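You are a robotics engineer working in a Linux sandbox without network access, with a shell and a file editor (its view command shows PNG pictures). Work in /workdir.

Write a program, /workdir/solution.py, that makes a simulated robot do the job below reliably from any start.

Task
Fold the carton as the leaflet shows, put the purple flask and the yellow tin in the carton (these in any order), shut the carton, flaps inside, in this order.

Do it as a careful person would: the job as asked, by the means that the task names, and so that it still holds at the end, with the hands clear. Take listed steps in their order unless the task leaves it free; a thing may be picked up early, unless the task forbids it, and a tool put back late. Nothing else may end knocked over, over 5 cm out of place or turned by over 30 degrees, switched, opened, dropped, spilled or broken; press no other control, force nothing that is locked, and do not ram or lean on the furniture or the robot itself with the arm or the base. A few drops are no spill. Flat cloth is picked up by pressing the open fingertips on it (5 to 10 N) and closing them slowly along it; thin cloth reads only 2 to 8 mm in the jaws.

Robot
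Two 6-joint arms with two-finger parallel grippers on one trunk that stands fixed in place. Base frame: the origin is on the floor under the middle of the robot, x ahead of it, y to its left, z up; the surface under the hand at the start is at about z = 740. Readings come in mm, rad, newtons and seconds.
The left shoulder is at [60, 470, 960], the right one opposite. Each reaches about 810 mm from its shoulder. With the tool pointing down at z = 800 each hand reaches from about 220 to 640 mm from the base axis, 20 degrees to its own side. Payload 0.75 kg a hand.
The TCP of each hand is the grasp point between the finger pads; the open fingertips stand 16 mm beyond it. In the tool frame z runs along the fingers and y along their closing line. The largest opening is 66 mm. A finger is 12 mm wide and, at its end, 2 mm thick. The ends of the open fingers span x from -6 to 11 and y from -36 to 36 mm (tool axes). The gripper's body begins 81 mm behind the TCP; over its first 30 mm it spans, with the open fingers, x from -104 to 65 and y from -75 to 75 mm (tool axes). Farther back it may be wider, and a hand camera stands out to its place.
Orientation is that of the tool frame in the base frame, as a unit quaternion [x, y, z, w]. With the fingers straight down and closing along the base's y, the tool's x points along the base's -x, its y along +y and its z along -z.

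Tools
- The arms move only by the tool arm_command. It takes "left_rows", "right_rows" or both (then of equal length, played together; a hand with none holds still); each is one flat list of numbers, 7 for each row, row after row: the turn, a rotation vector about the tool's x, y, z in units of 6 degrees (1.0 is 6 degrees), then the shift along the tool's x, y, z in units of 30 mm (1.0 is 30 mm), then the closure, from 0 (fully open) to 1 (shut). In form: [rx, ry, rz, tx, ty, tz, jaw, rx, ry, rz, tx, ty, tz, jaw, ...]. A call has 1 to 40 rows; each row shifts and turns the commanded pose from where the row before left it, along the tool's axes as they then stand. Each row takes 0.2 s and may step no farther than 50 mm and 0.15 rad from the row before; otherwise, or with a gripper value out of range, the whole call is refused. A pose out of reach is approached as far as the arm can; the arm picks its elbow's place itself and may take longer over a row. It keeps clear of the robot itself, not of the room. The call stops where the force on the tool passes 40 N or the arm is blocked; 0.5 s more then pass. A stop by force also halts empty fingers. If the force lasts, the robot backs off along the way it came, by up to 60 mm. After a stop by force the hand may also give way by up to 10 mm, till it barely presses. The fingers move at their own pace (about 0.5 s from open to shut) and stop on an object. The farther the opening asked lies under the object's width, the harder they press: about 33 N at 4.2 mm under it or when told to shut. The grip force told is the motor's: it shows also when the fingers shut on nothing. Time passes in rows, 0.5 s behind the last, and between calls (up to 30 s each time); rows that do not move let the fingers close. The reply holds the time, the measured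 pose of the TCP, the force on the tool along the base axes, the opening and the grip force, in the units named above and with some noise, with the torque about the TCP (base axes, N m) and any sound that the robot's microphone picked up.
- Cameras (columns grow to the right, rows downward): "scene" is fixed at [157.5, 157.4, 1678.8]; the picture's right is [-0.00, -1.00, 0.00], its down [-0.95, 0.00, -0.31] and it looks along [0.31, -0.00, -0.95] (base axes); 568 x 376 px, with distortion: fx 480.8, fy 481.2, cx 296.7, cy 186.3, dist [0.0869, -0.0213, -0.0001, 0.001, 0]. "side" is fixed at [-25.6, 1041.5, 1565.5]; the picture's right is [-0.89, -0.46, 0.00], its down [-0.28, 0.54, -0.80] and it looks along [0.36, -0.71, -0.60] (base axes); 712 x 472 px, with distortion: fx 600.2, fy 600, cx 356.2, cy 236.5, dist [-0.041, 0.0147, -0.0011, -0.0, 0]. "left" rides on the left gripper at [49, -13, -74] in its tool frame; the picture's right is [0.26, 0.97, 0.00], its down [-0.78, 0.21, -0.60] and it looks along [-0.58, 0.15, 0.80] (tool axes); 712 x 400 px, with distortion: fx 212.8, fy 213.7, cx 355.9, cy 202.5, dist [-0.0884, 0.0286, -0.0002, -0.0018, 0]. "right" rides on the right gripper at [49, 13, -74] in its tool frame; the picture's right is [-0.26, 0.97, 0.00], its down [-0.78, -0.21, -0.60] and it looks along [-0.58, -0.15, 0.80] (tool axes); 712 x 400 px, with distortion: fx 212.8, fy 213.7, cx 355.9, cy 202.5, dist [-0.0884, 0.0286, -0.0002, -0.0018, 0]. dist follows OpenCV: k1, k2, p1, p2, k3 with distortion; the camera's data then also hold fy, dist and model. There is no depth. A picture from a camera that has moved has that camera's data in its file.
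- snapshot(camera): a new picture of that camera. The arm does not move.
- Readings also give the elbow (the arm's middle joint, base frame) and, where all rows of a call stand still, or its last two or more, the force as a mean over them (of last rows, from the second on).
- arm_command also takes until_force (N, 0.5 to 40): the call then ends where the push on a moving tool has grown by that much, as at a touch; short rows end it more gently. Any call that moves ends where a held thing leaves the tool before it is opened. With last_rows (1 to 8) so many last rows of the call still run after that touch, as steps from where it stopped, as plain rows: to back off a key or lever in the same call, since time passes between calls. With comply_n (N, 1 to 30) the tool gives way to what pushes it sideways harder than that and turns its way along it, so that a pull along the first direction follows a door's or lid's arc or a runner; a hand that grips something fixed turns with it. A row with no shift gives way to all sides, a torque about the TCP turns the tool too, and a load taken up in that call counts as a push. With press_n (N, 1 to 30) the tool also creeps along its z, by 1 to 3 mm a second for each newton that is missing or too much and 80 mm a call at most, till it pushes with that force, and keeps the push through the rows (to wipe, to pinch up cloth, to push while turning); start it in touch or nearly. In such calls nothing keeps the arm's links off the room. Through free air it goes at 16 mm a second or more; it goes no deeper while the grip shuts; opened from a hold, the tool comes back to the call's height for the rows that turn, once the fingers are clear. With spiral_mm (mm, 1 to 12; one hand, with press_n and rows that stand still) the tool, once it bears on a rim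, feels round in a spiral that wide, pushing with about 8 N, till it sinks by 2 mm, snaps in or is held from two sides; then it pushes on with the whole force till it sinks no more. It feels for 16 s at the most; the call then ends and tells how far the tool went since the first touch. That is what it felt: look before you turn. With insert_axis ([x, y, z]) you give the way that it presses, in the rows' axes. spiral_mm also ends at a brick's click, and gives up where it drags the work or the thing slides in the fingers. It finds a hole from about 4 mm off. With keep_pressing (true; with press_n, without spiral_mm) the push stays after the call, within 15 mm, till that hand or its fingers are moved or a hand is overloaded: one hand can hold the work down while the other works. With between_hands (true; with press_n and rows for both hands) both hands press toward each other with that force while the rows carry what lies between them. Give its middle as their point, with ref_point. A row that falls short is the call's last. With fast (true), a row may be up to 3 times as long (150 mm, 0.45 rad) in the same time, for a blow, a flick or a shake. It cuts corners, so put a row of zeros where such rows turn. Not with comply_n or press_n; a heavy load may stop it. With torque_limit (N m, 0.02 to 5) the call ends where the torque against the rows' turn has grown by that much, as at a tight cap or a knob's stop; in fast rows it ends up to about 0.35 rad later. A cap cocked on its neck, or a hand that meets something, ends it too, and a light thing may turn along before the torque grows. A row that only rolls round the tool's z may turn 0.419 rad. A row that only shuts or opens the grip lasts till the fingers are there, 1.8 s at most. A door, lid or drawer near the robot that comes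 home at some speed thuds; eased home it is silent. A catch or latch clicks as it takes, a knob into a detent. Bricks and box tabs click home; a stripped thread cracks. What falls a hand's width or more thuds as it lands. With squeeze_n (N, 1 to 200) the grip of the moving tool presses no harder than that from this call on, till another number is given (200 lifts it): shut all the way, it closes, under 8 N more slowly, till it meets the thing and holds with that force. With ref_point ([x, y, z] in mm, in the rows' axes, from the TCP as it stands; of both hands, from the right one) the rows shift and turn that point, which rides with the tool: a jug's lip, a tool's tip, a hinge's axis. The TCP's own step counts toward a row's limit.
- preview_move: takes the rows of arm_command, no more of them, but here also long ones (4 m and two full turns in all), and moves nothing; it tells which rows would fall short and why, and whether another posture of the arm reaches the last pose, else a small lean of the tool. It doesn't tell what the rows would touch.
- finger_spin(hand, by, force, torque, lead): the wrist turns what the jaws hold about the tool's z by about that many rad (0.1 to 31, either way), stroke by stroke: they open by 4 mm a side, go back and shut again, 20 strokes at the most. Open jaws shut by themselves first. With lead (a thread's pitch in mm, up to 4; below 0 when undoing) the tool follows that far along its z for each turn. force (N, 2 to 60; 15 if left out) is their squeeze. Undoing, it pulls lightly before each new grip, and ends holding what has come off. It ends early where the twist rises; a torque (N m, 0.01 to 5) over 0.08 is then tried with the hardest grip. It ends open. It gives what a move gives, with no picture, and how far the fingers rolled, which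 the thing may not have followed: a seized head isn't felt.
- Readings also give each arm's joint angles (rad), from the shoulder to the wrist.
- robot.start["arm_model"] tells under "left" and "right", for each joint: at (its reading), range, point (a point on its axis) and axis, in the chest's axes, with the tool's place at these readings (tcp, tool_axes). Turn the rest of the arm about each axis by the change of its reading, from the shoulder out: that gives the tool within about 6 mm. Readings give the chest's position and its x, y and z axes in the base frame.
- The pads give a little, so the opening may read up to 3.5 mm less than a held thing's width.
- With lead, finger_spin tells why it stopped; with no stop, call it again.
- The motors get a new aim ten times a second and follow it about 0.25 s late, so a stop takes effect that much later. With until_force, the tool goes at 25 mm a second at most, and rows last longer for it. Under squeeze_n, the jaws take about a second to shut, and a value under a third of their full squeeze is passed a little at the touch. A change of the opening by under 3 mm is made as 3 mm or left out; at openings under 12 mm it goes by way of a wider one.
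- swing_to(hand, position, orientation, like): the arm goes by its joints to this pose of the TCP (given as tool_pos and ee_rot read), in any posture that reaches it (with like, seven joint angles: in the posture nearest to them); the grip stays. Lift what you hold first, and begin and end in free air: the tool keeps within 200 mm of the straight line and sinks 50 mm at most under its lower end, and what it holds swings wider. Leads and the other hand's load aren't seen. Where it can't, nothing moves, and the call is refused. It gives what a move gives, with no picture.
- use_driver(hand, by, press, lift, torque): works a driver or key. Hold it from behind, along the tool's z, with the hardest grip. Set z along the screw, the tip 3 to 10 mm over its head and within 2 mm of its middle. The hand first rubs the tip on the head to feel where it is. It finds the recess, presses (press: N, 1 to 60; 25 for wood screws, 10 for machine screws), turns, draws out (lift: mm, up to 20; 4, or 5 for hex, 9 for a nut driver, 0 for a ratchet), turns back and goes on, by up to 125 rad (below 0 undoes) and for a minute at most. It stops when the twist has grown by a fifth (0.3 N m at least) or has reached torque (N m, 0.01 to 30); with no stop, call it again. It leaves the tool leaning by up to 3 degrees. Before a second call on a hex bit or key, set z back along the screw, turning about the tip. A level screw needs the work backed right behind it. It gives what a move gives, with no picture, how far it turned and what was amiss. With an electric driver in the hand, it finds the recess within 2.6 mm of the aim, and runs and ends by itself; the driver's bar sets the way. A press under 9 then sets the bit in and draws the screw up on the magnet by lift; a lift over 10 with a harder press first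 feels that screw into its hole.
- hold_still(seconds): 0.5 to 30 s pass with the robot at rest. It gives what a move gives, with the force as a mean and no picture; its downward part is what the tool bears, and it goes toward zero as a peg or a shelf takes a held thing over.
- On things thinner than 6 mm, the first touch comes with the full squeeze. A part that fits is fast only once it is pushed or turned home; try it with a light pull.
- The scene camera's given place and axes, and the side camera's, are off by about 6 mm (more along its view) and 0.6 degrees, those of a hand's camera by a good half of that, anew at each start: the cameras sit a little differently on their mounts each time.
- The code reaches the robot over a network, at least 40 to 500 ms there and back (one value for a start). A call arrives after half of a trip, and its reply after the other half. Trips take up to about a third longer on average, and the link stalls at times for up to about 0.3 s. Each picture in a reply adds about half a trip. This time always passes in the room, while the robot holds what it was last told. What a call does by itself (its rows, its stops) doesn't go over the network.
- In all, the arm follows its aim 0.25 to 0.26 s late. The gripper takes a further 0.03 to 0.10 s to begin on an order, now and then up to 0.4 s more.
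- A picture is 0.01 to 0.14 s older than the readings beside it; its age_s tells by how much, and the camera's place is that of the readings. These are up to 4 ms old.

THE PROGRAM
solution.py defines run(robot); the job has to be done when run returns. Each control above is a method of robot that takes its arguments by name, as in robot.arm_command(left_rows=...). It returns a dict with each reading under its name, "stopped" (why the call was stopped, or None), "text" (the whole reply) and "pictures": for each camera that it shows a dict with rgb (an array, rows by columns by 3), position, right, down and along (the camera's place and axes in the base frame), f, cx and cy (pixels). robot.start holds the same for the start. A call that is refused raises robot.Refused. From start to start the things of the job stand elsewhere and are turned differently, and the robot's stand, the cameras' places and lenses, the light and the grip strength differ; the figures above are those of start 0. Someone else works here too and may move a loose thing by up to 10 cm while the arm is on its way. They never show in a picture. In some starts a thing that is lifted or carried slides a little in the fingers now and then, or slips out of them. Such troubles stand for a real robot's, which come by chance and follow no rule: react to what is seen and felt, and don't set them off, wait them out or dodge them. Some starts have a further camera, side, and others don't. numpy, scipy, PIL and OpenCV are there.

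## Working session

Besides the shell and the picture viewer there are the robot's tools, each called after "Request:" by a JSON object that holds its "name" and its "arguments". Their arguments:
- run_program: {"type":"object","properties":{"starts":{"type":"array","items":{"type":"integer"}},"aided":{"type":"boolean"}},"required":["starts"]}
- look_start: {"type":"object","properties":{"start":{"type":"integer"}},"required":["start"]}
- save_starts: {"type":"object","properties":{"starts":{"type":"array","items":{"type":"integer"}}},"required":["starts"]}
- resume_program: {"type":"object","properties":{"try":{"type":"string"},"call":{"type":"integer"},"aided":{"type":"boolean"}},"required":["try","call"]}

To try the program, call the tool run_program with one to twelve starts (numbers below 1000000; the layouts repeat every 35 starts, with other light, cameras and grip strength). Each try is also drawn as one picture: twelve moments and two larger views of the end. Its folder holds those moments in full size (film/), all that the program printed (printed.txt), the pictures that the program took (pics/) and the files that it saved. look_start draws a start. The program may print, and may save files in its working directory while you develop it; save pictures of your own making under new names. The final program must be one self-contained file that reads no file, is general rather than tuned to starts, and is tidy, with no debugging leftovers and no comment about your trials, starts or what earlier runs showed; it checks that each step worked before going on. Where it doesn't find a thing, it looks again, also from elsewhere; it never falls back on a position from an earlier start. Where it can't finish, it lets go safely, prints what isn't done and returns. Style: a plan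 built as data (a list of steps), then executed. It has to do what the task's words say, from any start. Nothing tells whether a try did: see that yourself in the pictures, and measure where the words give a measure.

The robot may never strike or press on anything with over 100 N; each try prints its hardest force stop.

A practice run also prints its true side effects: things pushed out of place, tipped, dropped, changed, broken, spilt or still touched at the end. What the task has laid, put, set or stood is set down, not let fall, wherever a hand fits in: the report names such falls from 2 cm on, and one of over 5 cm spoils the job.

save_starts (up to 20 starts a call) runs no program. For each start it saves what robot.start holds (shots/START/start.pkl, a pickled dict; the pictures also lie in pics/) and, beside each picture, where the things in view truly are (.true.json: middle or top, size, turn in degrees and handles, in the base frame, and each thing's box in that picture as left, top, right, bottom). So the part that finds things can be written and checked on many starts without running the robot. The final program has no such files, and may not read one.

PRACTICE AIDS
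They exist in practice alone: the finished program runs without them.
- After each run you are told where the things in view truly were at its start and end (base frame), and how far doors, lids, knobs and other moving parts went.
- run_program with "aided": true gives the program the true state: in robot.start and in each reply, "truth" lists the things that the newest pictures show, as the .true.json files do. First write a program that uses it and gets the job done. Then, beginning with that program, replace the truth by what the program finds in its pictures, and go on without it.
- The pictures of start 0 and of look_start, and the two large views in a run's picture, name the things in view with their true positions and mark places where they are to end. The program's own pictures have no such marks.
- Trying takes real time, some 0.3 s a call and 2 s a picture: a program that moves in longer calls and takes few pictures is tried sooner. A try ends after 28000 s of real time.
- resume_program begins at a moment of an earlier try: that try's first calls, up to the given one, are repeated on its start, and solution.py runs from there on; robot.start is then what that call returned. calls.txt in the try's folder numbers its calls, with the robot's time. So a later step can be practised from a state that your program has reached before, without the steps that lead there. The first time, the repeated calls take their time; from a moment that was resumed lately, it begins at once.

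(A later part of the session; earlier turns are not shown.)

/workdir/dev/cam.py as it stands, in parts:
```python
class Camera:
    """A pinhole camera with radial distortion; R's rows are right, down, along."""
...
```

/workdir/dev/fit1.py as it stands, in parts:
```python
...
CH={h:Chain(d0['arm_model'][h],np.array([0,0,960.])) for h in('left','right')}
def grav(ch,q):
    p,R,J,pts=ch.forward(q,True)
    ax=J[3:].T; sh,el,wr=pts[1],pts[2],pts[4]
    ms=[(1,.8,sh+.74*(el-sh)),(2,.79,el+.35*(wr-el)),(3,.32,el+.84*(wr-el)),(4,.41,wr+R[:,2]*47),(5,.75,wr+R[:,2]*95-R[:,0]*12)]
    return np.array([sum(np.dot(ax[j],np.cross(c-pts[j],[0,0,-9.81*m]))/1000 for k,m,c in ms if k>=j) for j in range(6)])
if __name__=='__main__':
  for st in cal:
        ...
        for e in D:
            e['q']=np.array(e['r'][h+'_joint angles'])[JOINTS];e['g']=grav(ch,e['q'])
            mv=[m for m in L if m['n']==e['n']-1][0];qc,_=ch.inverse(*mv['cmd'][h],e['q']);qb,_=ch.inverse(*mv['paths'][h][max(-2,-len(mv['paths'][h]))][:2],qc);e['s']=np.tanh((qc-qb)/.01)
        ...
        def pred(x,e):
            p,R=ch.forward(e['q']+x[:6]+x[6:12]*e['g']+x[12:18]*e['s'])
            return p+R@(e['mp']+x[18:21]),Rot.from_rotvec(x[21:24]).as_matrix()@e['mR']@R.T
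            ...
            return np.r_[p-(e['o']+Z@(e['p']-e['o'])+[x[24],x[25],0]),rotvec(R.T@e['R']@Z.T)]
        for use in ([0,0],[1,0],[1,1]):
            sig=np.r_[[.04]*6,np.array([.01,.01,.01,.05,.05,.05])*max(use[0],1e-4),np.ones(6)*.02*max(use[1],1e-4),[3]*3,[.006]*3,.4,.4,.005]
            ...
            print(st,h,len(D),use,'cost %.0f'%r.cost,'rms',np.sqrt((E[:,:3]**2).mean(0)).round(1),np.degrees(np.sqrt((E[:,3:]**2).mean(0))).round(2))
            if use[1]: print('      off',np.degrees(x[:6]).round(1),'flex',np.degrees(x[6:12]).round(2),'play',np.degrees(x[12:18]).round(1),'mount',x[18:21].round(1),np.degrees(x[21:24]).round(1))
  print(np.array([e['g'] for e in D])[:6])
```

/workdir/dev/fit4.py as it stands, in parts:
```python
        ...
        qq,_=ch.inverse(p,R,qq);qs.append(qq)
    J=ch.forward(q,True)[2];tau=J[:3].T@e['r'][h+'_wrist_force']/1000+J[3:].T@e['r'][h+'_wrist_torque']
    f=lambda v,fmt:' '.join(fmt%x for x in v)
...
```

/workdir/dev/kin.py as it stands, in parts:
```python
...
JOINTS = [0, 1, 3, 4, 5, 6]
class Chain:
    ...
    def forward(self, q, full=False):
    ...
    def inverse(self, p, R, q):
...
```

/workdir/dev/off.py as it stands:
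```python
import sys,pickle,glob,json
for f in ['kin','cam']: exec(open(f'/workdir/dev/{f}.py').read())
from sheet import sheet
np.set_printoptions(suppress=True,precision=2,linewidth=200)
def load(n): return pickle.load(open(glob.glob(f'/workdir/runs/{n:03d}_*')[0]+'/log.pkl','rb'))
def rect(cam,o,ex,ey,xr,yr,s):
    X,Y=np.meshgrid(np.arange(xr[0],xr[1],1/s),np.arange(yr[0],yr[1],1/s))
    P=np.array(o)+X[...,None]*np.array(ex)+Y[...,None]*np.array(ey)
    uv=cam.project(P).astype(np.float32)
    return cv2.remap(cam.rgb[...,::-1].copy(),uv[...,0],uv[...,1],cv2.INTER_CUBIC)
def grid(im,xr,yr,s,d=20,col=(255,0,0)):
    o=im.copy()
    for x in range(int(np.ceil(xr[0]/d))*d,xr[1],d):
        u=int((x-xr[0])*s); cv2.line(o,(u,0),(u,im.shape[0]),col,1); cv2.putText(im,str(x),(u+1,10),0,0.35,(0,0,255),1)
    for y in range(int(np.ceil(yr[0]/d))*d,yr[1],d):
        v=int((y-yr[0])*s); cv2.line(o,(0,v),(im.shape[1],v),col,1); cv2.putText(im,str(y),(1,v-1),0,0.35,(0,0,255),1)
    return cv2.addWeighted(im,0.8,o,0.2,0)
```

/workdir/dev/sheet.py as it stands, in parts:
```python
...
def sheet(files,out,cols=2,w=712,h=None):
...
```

```bash
cd /workdir/dev; cat > fit5.py <<'EOF'
from fit1 import *
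np.set_printoptions(precision=1)
def data(st,h):
    L=pickle.load(open(f'/workdir/runs/007_start{st}/log.pkl','rb'))
    ch=CH[h];D=[];prev=None
    for i,e in enumerate(L):
        q=np.array(e['r'][h+'_joint angles'])[JOINTS]
        qs=[];qq=q
        for p,R,_ in e['paths'][h][::-1]:
            qq,_=ch.inverse(p,R,qq);qs.append(qq)
        qs=qs[::-1]
        if i%31: D.append(dict(q0=prev[0],Q=np.array([prev[1]]+qs),q=q,g=grav(ch,q),T=e['r']['clock']-prev[2],J=ch.forward(q,True)[2],F=e['r'][h+'_wrist_force']))
        prev=(q,qs[-1],e['r']['clock'])
    return D
if __name__=='__main__':
  for st in [4,12]:
    for h in CH:
        D=data(st,h)
        n=max(len(d['Q']) for d in D);Q=np.array([np.vstack([np.repeat(d['Q'][:1],n-len(d['Q']),0),d['Q']]) for d in D]);q0,q1,G,T,J=[np.array([d[k] for d in D]) for k in('q0','q','g','T','J')]
        t=np.arange(-.4,(n-1)*.2+.5,.02);Qt=np.array([[np.interp(t,np.arange(n)*.2,Q[i,:,j]) for j in range(6)] for i in range(len(D))])
        act=t[None,:]>t[-1]-T[:,None]
        def sim(x):
            x=x.reshape(5,6);q=q0.copy();off=x[1]*G/1000;band=(x[0]+x[4]*abs(G))/1000
            for k in range(len(t)):
                e=Qt[:,:,k]+off-q;q+=act[:,k:k+1]*(np.sign(e)*np.maximum(abs(e)-band,0)*np.minimum(1,.02/x[2])+e*x[3]*.02)
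            return np.r_[(q-q1).ravel()*1000,x[1]/5,x[4]/2]
        r=least_squares(sim,np.r_[[4,20,10,4,4,4],np.zeros(6),np.ones(6)*.2,np.ones(6)*.05,np.zeros(6)],loss='soft_l1',bounds=([0]*6+[-50]*6+[.03]*6+[0]*6+[-9]*6,[60]*12+[1]*6+[3]*6+[9]*6));x=r.x.reshape(5,6)
        E=sim(r.x)[:-12].reshape(-1,6)
        print(st,h,'band',x[0],'+',x[4],'sag',x[1],'tau',x[2].round(2).tolist(),'creep',x[3].round(2).tolist(),'rms',np.sqrt((E**2).mean(0)),'xyz',np.sqrt(((J[:,:3]@E[...,None]/1000)**2).mean(0)).ravel())
  f=lambda v,fmt:' '.join(fmt%x for x in v)
  for d in D[40:60]: print(len(d['Q'])-1,'d',f((d['Q'][-1]-d['Q'][0])*1000,'%4.0f'),'| mv',f((d['q']-d['q0'])*1000,'%4.0f'),'| e',f((d['q']-d['Q'][-1])*1000,'%4.0f'))
EOF
python3 fit5.py
```

```text
4 left band [ 2.8 11.8  8.1  3.7  4.6  3.8] + [ 0.   0.9  0.1  0.9 -0.7 -0.1] sag [ 0.   2.4  1.6  7.3 -4.1  1.1] tau [0.18, 0.2, 0.16, 0.19, 0.18, 0.21] creep [0.06, 0.02, 0.15, 0.05, 0.12, 0.01] rms [1.7 1.6 2.8 3.8 3.1 4.8] xyz [0.8 0.7 0.7]
4 right band [2.9 5.9 9.  2.  4.6 4. ] + [ 0.   1.5 -0.6  0.3 -0.3  0. ] sag [ 0.   2.4  1.5  1.7  2.5 -0.5] tau [0.17, 0.03, 0.25, 0.24, 0.18, 0.15] creep [0.17, 0.05, 0.08, 0.01, 0.0, 0.0] rms [2.  1.6 2.5 4.  3.2 5.2] xyz [0.7 0.7 0.7]
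12 left band [ 3.  11.9  3.8  2.   4.6  3.2] + [-0.   0.8  0.9  0.9  0.9  0.1] sag [-0.   2.4  1.7  5.3 -0.9  0.7] tau [0.22, 0.14, 0.18, 0.23, 0.2, 0.19] creep [0.14, 0.02, 0.03, 0.15, 0.01, 0.02] rms [1.6 1.2 2.6 3.8 3.  4.8] xyz [0.6 0.5 0.7]
12 right band [3.1 7.  2.5 3.4 4.6 4.2] + [ 0.   1.3  1.9  0.3 -1.2 -0.1] sag [ 0.   2.5  1.3  5.8  6.  -0.5] tau [0.21, 0.18, 0.18, 0.25, 0.27, 0.23] creep [0.23, 0.03, 0.18, 0.08, 0.05, 0.0] rms [1.7 1.6 2.7 3.9 3.5 5.1] xyz [0.6 0.6 0.6]
2 d    2    2    5   21    3  -21 | mv    4    0    0   11    0   -8 | e   -1   11   11   -7   -7    7
5 d   -6    9   11    9  -27  -21 | mv   -2    5    0    9  -17  -21 | e    3    7   -0   -7    4    7
2 d   10  -36   10  -10   43   41 | mv    3   -3   16    1   28   21 | e   -4   40    5    5  -11  -13
3 d   10   44  -31   36  -11  -31 | mv   11   10  -23   26    3  -13 | e   -4    6   14   -5    3    5
3 d   -0    0   -0   -0    0    0 | mv    0    0   -1    0    0    0 | e   -4    6   13   -5    3    5
2 d    2  109 -145  -48   38  -15 | mv    2  107 -138  -40   30  -19 | e   -4    4   19    3   -5    1
10 d   -6 -163  269  115 -178  -79 | mv   -2 -121  237  102 -159  -70 | e    0   46  -13  -10   14   10
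4 d   31  -72   13 -196   99  233 | mv   28  -75   21 -180   82  213 | e   -3   42   -4    6   -4  -10
10 d  -54   86 -149  134   52 -152 | mv  -46   49 -129  120   51 -132 | e    5    5   15   -8   -4   10
3 d    0    0   -0   -0    0    0 | mv   -1    2   -4    0    2    0 | e    4    7   11   -8   -2   10
8 d   12   16   -7  -53   53   16 | mv    7   12   -3  -43   47    0 | e   -1    3   15    2   -8   -6
7 d   -5   87 -146   52   42   11 | mv   -2   93 -150   50   49   12 | e    2    9   11   -0   -1   -5
8 d   -4  -96  174  -90 -138   63 | mv   -7  -61  160  -82 -131   57 | e   -1   44   -3    8    6  -11
6 d   30   34  -41    5   71  -67 | mv   30   -2  -21   -3   54  -52 | e   -1    8   18   -0  -11    5
3 d   -0    0   -0    0    0   -0 | mv    0    0   -1    0    5   -5 | e   -1    8   17   -0   -6   -0
7 d  -39   -0   56  177  -22 -104 | mv  -35    2   35  174   -9 -103 | e    4   10   -4   -3    8    1
9 d    1  -63   -1 -146   37  162 | mv   -2  -28    5 -139   28  157 | e    1   45    2    4   -1   -5
11 d   28   19  126   93 -190 -146 | mv   24   -4  118   85 -179 -136 | e   -3   22   -6   -4   10    6
13 d   54  -86  -13 -147   24  214 | mv   54  -64    2 -138   20  197 | e   -3   44    9    4    6  -11
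3 d    0    0   -0   -0    0    0 | mv    0    0   -2    0    0    2 | e   -3   44    7    4    6   -9
```

```bash
cd /workdir/dev; cat > fit6.py <<'EOF'
from fit1 import *
np.set_printoptions(precision=2)
rows=[]
for st in [4,12]:
    L=pickle.load(open(f'/workdir/runs/007_start{st}/log.pkl','rb'))
    for h in CH:
        for e in L:
            q=np.array(e['r'][h+'_joint angles'])[JOINTS];qc,_=CH[h].inverse(*e['cmd'][h],q)
            J=CH[h].forward(q,True)[2].copy();J[:3]/=1000
            rows.append((J,q-qc,grav(CH[h],q),np.r_[e['r'][h+'_wrist_force'],e['r'][h+'_wrist_torque']]))
J,E,G,W=[np.array(x) for x in zip(*rows)]
def report(name,M):
    A=np.concatenate([M*E[:,None,:],M*G[:,None,:]],2)[:,:3].reshape(-1,12)
    c=np.linalg.lstsq(A,W[:,:3].ravel(),rcond=1e-6)[0];print(name,'rms %.2f'%np.std(A@c-W[:,:3].ravel()),c[:6].round(0),c[6:])
report('full',np.linalg.inv(J.transpose(0,2,1)))
report('lin',np.linalg.pinv(J[:,:3].transpose(0,2,1)))
M=np.zeros((len(J),3,6));M[:,:,:3]=np.linalg.inv(J[:,:3,:3].transpose(0,2,1));report('three',M)
for lam in (.01,.03,.1):
  for s in (1,.3,.1,3):
    S=np.diag([1,1,1,s,s,s]);Js=S@J;report(f'damp {lam} {s}',S@np.linalg.inv(Js@Js.transpose(0,2,1)+lam**2*np.eye(6))@Js)
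EOF
python3 fit6.py
```

```text
full rms 1.91 [ 77. 121. 169.  12.   7. -14.] [ 0.   -0.19 -0.16  0.89  0.29 11.01]
lin rms 2.72 [194.  98. 444. 377. 197.  -0.] [-0.   -0.15 -0.62 -2.53  3.85  0.02]
three rms 3.07 [ 81.  85. 218.  -0.   0.   0.] [ 0.   -0.12 -0.24  0.    0.    0.  ]
damp 0.01 1 rms 1.91 [ 77. 121. 170.  12.   7. -14.] [-0.   -0.19 -0.16  0.89  0.29 11.09]
damp 0.01 0.3 rms 1.91 [ 77. 121. 170.  12.   7. -14.] [-0.   -0.19 -0.16  0.9   0.29 11.28]
damp 0.01 0.1 rms 1.92 [ 77. 122. 173.  14.  10. -14.] [-0.   -0.19 -0.16  1.01  0.34 13.06]
damp 0.01 3 rms 1.91 [ 77. 121. 170.  12.   7. -14.] [ 0.   -0.19 -0.16  0.89  0.29 11.07]
damp 0.03 1 rms 1.92 [ 78. 123. 175.  12.   8. -13.] [ 0.   -0.2  -0.17  0.9   0.27 11.68]
damp 0.03 0.3 rms 1.92 [ 78. 124. 178.  14.  11. -14.] [ 0.   -0.2  -0.17  1.    0.32 13.46]
damp 0.03 0.1 rms 1.99 [ 79. 124. 200.  23.  39. -13.] [-0.   -0.2  -0.21  1.35  0.19 29.84]
damp 0.03 3 rms 1.92 [ 78. 123. 175.  12.   8. -13.] [-0.   -0.2  -0.17  0.89  0.26 11.53]
damp 0.1 1 rms 1.99 [ 84. 144. 231.  19.  20. -10.] [-0.   -0.24 -0.24  0.96  0.02 15.37]
damp 0.1 0.3 rms 2.05 [ 86. 144. 256.  25.  54. -11.] [-0.   -0.24 -0.29  1.35 -0.04 35.91]
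damp 0.1 0.1 rms 2.25 [127. 134. 387. 179. 221.  50.] [  0.    -0.21  -0.5   -0.71   4.28 133.74]
damp 0.1 3 rms 1.98 [ 84. 144. 229.  18.  18. -10.] [-0.   -0.24 -0.24  0.84 -0.07 13.67]
```

```bash
cd /workdir/dev; cat >> fit1.py <<'EOF'
EOF
python3 - <<'EOF'
s=open('fit1.py').read()
s=s.replace("for use in ([0,0],[1,0],[1,1]):","for use in ([0,0],):").replace("            if use[1]:","            RES[st,h]=(x,D[0]['mp'],D[0]['mR'])\n            if use[1]:").replace("if __name__=='__main__':","if __name__=='__main__':\n  RES={}")
s=s.replace("x[:6]+x[6:12]*e['g']","x[:6]+np.radians([0,-.025,.06,.1,.05,0])*e['g']+x[6:12]*e['g']")
s=s.replace("  print(np.array([e['g'] for e in D])[:6])","  pickle.dump(RES,open('/workdir/tmp/res.pkl','wb'))")
open('fit1.py','w').write(s)
EOF
python3 fit1.py; cat > fing.py <<'EOF'
from off import *
RES=pickle.load(open('/workdir/tmp/res.pkl','rb'))
ims=[];CAMS={}
for (st,h),(x,mp,mR) in RES.items():
    L=[e for e in pickle.load(open(f'/workdir/runs/006_start{st}/log.pkl','rb')) if e['kind']=='pic' and e['cam']==h]
    for op in (66,0):
        P=[e['pic'] for e in L if abs(e['r'][h+'_opening']-op)<1]
        cam=Camera(P[0]);cam.rgb=np.percentile([p['rgb'] for p in P],85,axis=0).astype(np.uint8)
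        cam.p=mp+x[18:21];cam.R=Rot.from_rotvec(x[21:24]).as_matrix()@mR;CAMS[st,h,op]=cam
        if op==66 and st in(19,7):
            for y in (33.5,-33.5):
                ims.append(grid(rect(cam,[0,y,0],[1,0,0],[0,0,1],(-25,25),(-30,25),7.5),(-25,25),(-30,25),7.5,5))
pickle.dump({k:vars(c) for k,c in CAMS.items()},open('/workdir/tmp/fing.pkl','wb'))
sheet(ims,'/workdir/tmp/s.png',4,375)
EOF
python3 fing.py
```

```text
4 left 22 [0, 0] cost 129 rms [1.8 1.3 0.6] [0.26 0.43 0.16]
4 right 16 [0, 0] cost 91 rms [1.3 1.1 1.1] [0.11 0.28 0.17]
19 left 22 [0, 0] cost 111 rms [1.3 1.3 1.1] [0.35 0.3  0.24]
19 right 21 [0, 0] cost 116 rms [1.2 1.  0.5] [0.1  0.17 0.26]
12 left 21 [0, 0] cost 94 rms [1.1 1.4 1. ] [0.28 0.23 0.21]
12 right 22 [0, 0] cost 93 rms [0.9 0.8 0.7] [0.16 0.23 0.11]
7 left 22 [0, 0] cost 108 rms [1.3 1.2 0.9] [0.29 0.23 0.17]
7 right 22 [0, 0] cost 114 rms [0.9 0.8 0.7] [0.08 0.17 0.27]
```

View /workdir/tmp/s.png

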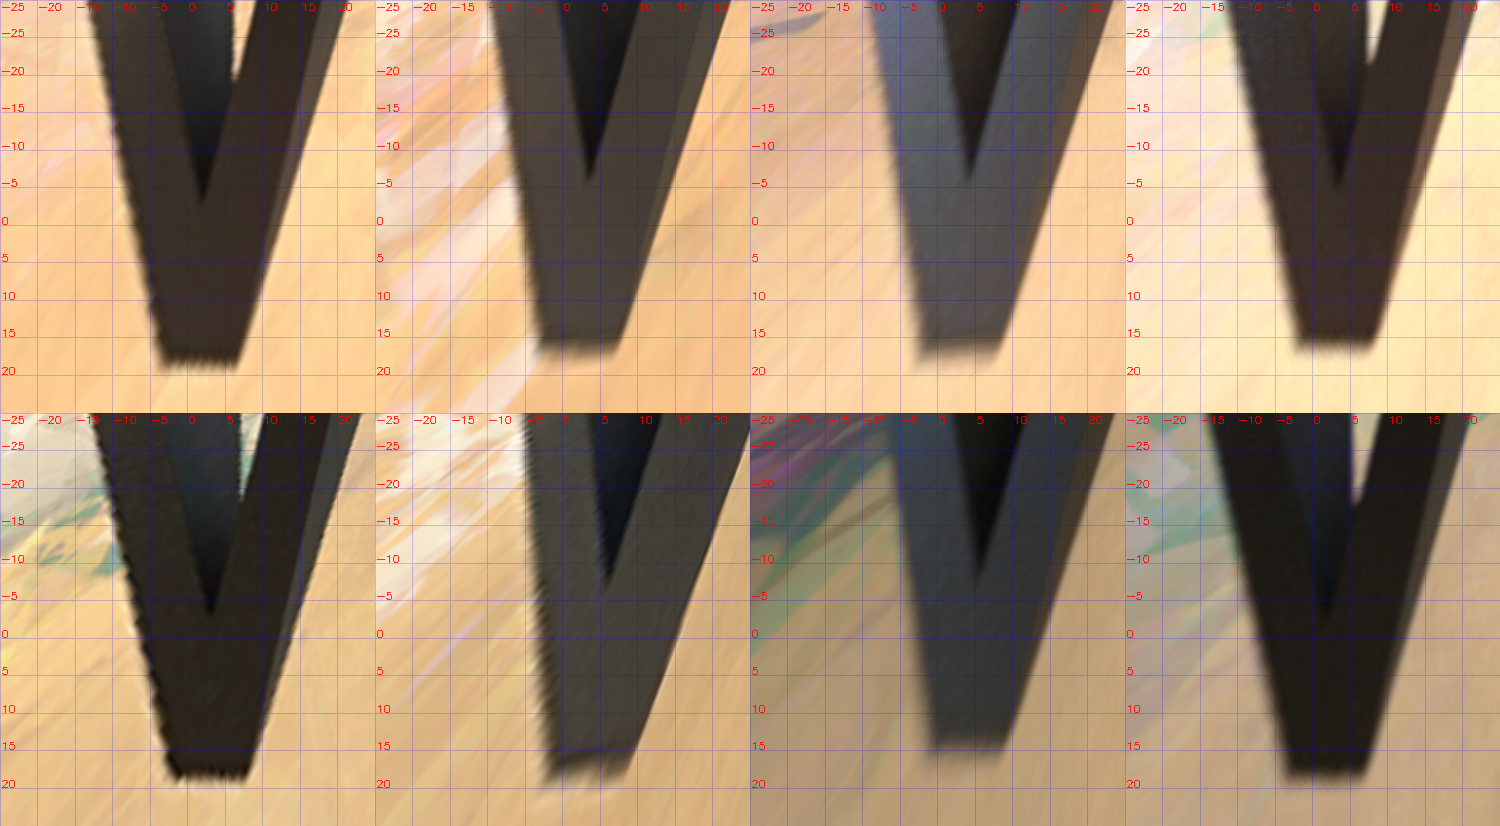

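```bash
cd /workdir; ls; ls dev runs; cat dev/kin.py dev/cam.py dev/model.py
```

```text
dev
pics
runs
shots
solution.py
start0
tmp
dev:
base0.py
cam.py
e1.py
e2.py
e3.py
e4.py
fing.py
fit0.py
fit1.py
fit2.py
fit3.py
fit4.py
fit5.py
fit6.py
kin.py
model.py
off.py
sheet.py

runs:
002_start0
003_start0
004_start19
005_start4
006_start12
006_start19
006_start4
006_start7
007_start12
007_start4
import math
import numpy as np
import cv2
from scipy.spatial.transform import Rotation as Rot

def unit(v):
    v = np.asarray(v, float)
    return v / np.linalg.norm(v)

def turn(axis, angle):
    return cv2.Rodrigues(unit(axis) * angle)[0]

def rotvec(R):
    return Rot.from_matrix(R).as_rotvec()

JOINTS = [0, 1, 3, 4, 5, 6]

class Chain:
    def __init__(self, model, chest):
        self.at = np.array(model['at'])[JOINTS]
        self.range = np.array(model['range'])[JOINTS]
        self.point = np.array(model['point'])[JOINTS] + chest
        self.axis = np.array([unit(model['axis'][j]) for j in JOINTS])
        self.tcp = np.array(model['tcp']) + chest
        u, _, vt = np.linalg.svd(np.array(model['tool_axes']).T)
        self.R0 = u @ vt

    def forward(self, q, full=False):
        R, t = np.eye(3), np.zeros(3)
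        points, axes = [], []
        for j in range(6):
            points.append(R @ self.point[j] + t)
            axes.append(R @ self.axis[j])
            T = cv2.Rodrigues(self.axis[j] * (q[j] - self.at[j]))[0]
            t = t + R @ (self.point[j] - T @ self.point[j])
            R = R @ T
        p, R = R @ self.tcp + t, R @ self.R0
        if not full:
            return p, R
        points, axes = np.array(points), np.array(axes)
        return p, R, np.vstack([np.cross(axes, p - points).T, axes.T]), points

    def inverse(self, p, R, q):
        q = np.array(q, float)
        w = np.array([1, 1, 1, 200, 200, 200.])
        for _ in range(60):
            p1, R1, J, _ = self.forward(q, True)
            e = np.r_[p - p1, cv2.Rodrigues(R @ R1.T)[0].ravel()] * w
            if np.linalg.norm(e) < 0.02:
                break
            J = J * w[:, None]
            dq = np.linalg.solve(J.T @ J + 20 * np.eye(6), J.T @ e)
            q = np.clip(q + dq / max(1, np.abs(dq).max() / 0.3), *self.range.T)
        return q, np.linalg.norm(e)
class Camera:
    """A pinhole camera with radial distortion; R's rows are right, down, along."""
    def __init__(self, pic):
        self.rgb = np.asarray(pic['rgb'])
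        self.p = np.array(pic['position'], float)
        u, _, vt = np.linalg.svd(np.array([pic['right'], pic['down'], pic['along']], float))
        self.R = u @ vt
        self.K = np.array([[pic['f'], 0, pic['cx']], [0, pic.get('fy', pic['f']), pic['cy']], [0, 0, 1.]])
        self.dist = np.array(pic.get('dist', np.zeros(5)), float)

    def project(self, P):
        c = (np.asarray(P, float) - self.p) @ self.R.T
        z = np.maximum(c[..., 2], 1e-3)
        x, y = np.clip(c[..., 0] / z, -4, 4), np.clip(c[..., 1] / z, -4, 4)
        k1, k2, p1, p2, k3 = self.dist
        r2 = x * x + y * y
        s = np.minimum(r2, 4.5)
        g = 1 + s * (k1 + s * (k2 + s * k3))
        u = x * g + 2 * p1 * x * y + p2 * (r2 + 2 * x * x)
        v = y * g + p1 * (r2 + 2 * y * y) + 2 * p2 * x * y
        return np.stack([u * self.K[0, 0] + self.K[0, 2], v * self.K[1, 1] + self.K[1, 2]], -1)

    def rays(self, uv):
        n = cv2.undistortPointsIter(np.asarray(uv, float).reshape(-1, 1, 2), self.K, self.dist, None, None,
                                    (cv2.TERM_CRITERIA_COUNT, 30, 0)).reshape(-1, 2)
        return np.c_[n, np.ones(len(n))] @ self.R

    def on_level(self, uv, z):
        d = self.rays(uv)
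        return self.p + d * ((z - self.p[2]) / d[:, 2:])
THICK = 2.8
TABLE = 740.0

def mirrored(half):
    return half + [(-x, y) for x, y in reversed(half)]

def blank():
    """name: (parent, a point of the crease, the way the panel extends from it, outline)"""
    panels = {
        'base': (None, (0, 0), (0, 1), mirrored([(81.5, -74), (81.5, 74)])),
        'front': ('base', (0, -74), (0, -1), mirrored([(81.5, -112), (81.5, -74)])),
        'top': ('front', (0, -112), (0, -1), mirrored([(79, -119), (79, -112)])),
        'inner': ('top', (0, -119), (0, -1), mirrored([(28, -154), (29, -157.5), (61, -157.5), (62, -154), (76, -154), (78.5, -119)])),
        'back': ('base', (0, 74), (0, 1), mirrored([(81.5, 74), (81.5, 112)])),
        'lid': ('back', (0, 112), (0, 1), mirrored([(77, 112), (77, 250)])),
        'flap': ('lid', (0, 250), (0, 1), mirrored([(73, 250), (61, 280)])),
    }
    for s, tag in ((1, '+'), (-1, '-')):
        def side(points):
            return [(s * x, y) for x, y in points][::s]
        panels['side' + tag] = ('base', (s * 81.5, 0), (s, 0), side([(81.5, -71), (119.5, -71), (119.5, 71), (81.5, 71)]))
        panels['fear' + tag] = ('side' + tag, (0, -71), (0, -1), side([(84.5, -118.5), (107.5, -118.5), (118, -99), (118, -71), (84.5, -71)]))
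        panels['bear' + tag] = ('side' + tag, (0, 71), (0, 1), side([(84.5, 71), (118, 71), (118, 98), (107.5, 117), (84.5, 117)]))
        panels['wing' + tag] = ('lid', (s * 77, 0), (s, 0), side([(77, 119), (85, 122.5), (92, 129), (99, 139), (106.5, 153), (106.5, 231), (77, 244)]))
    return panels

PANELS = blank()

def panel_frames(angles):
    """Each panel's (R, t), which takes points of the flat blank to the carton's frame."""
    frames = {}
    for name, (parent, point, way, _) in PANELS.items():
        if parent is None:
            frames[name] = (np.eye(3), np.zeros(3))
            continue
        R, t = frames[parent]
        T = turn([way[1], -way[0], 0], math.radians(angles.get(name, 0.0)))
        pivot = np.array([*point, THICK / 2])
        frames[name] = (R @ T, t + R @ (pivot - T @ pivot))
    return frames
```

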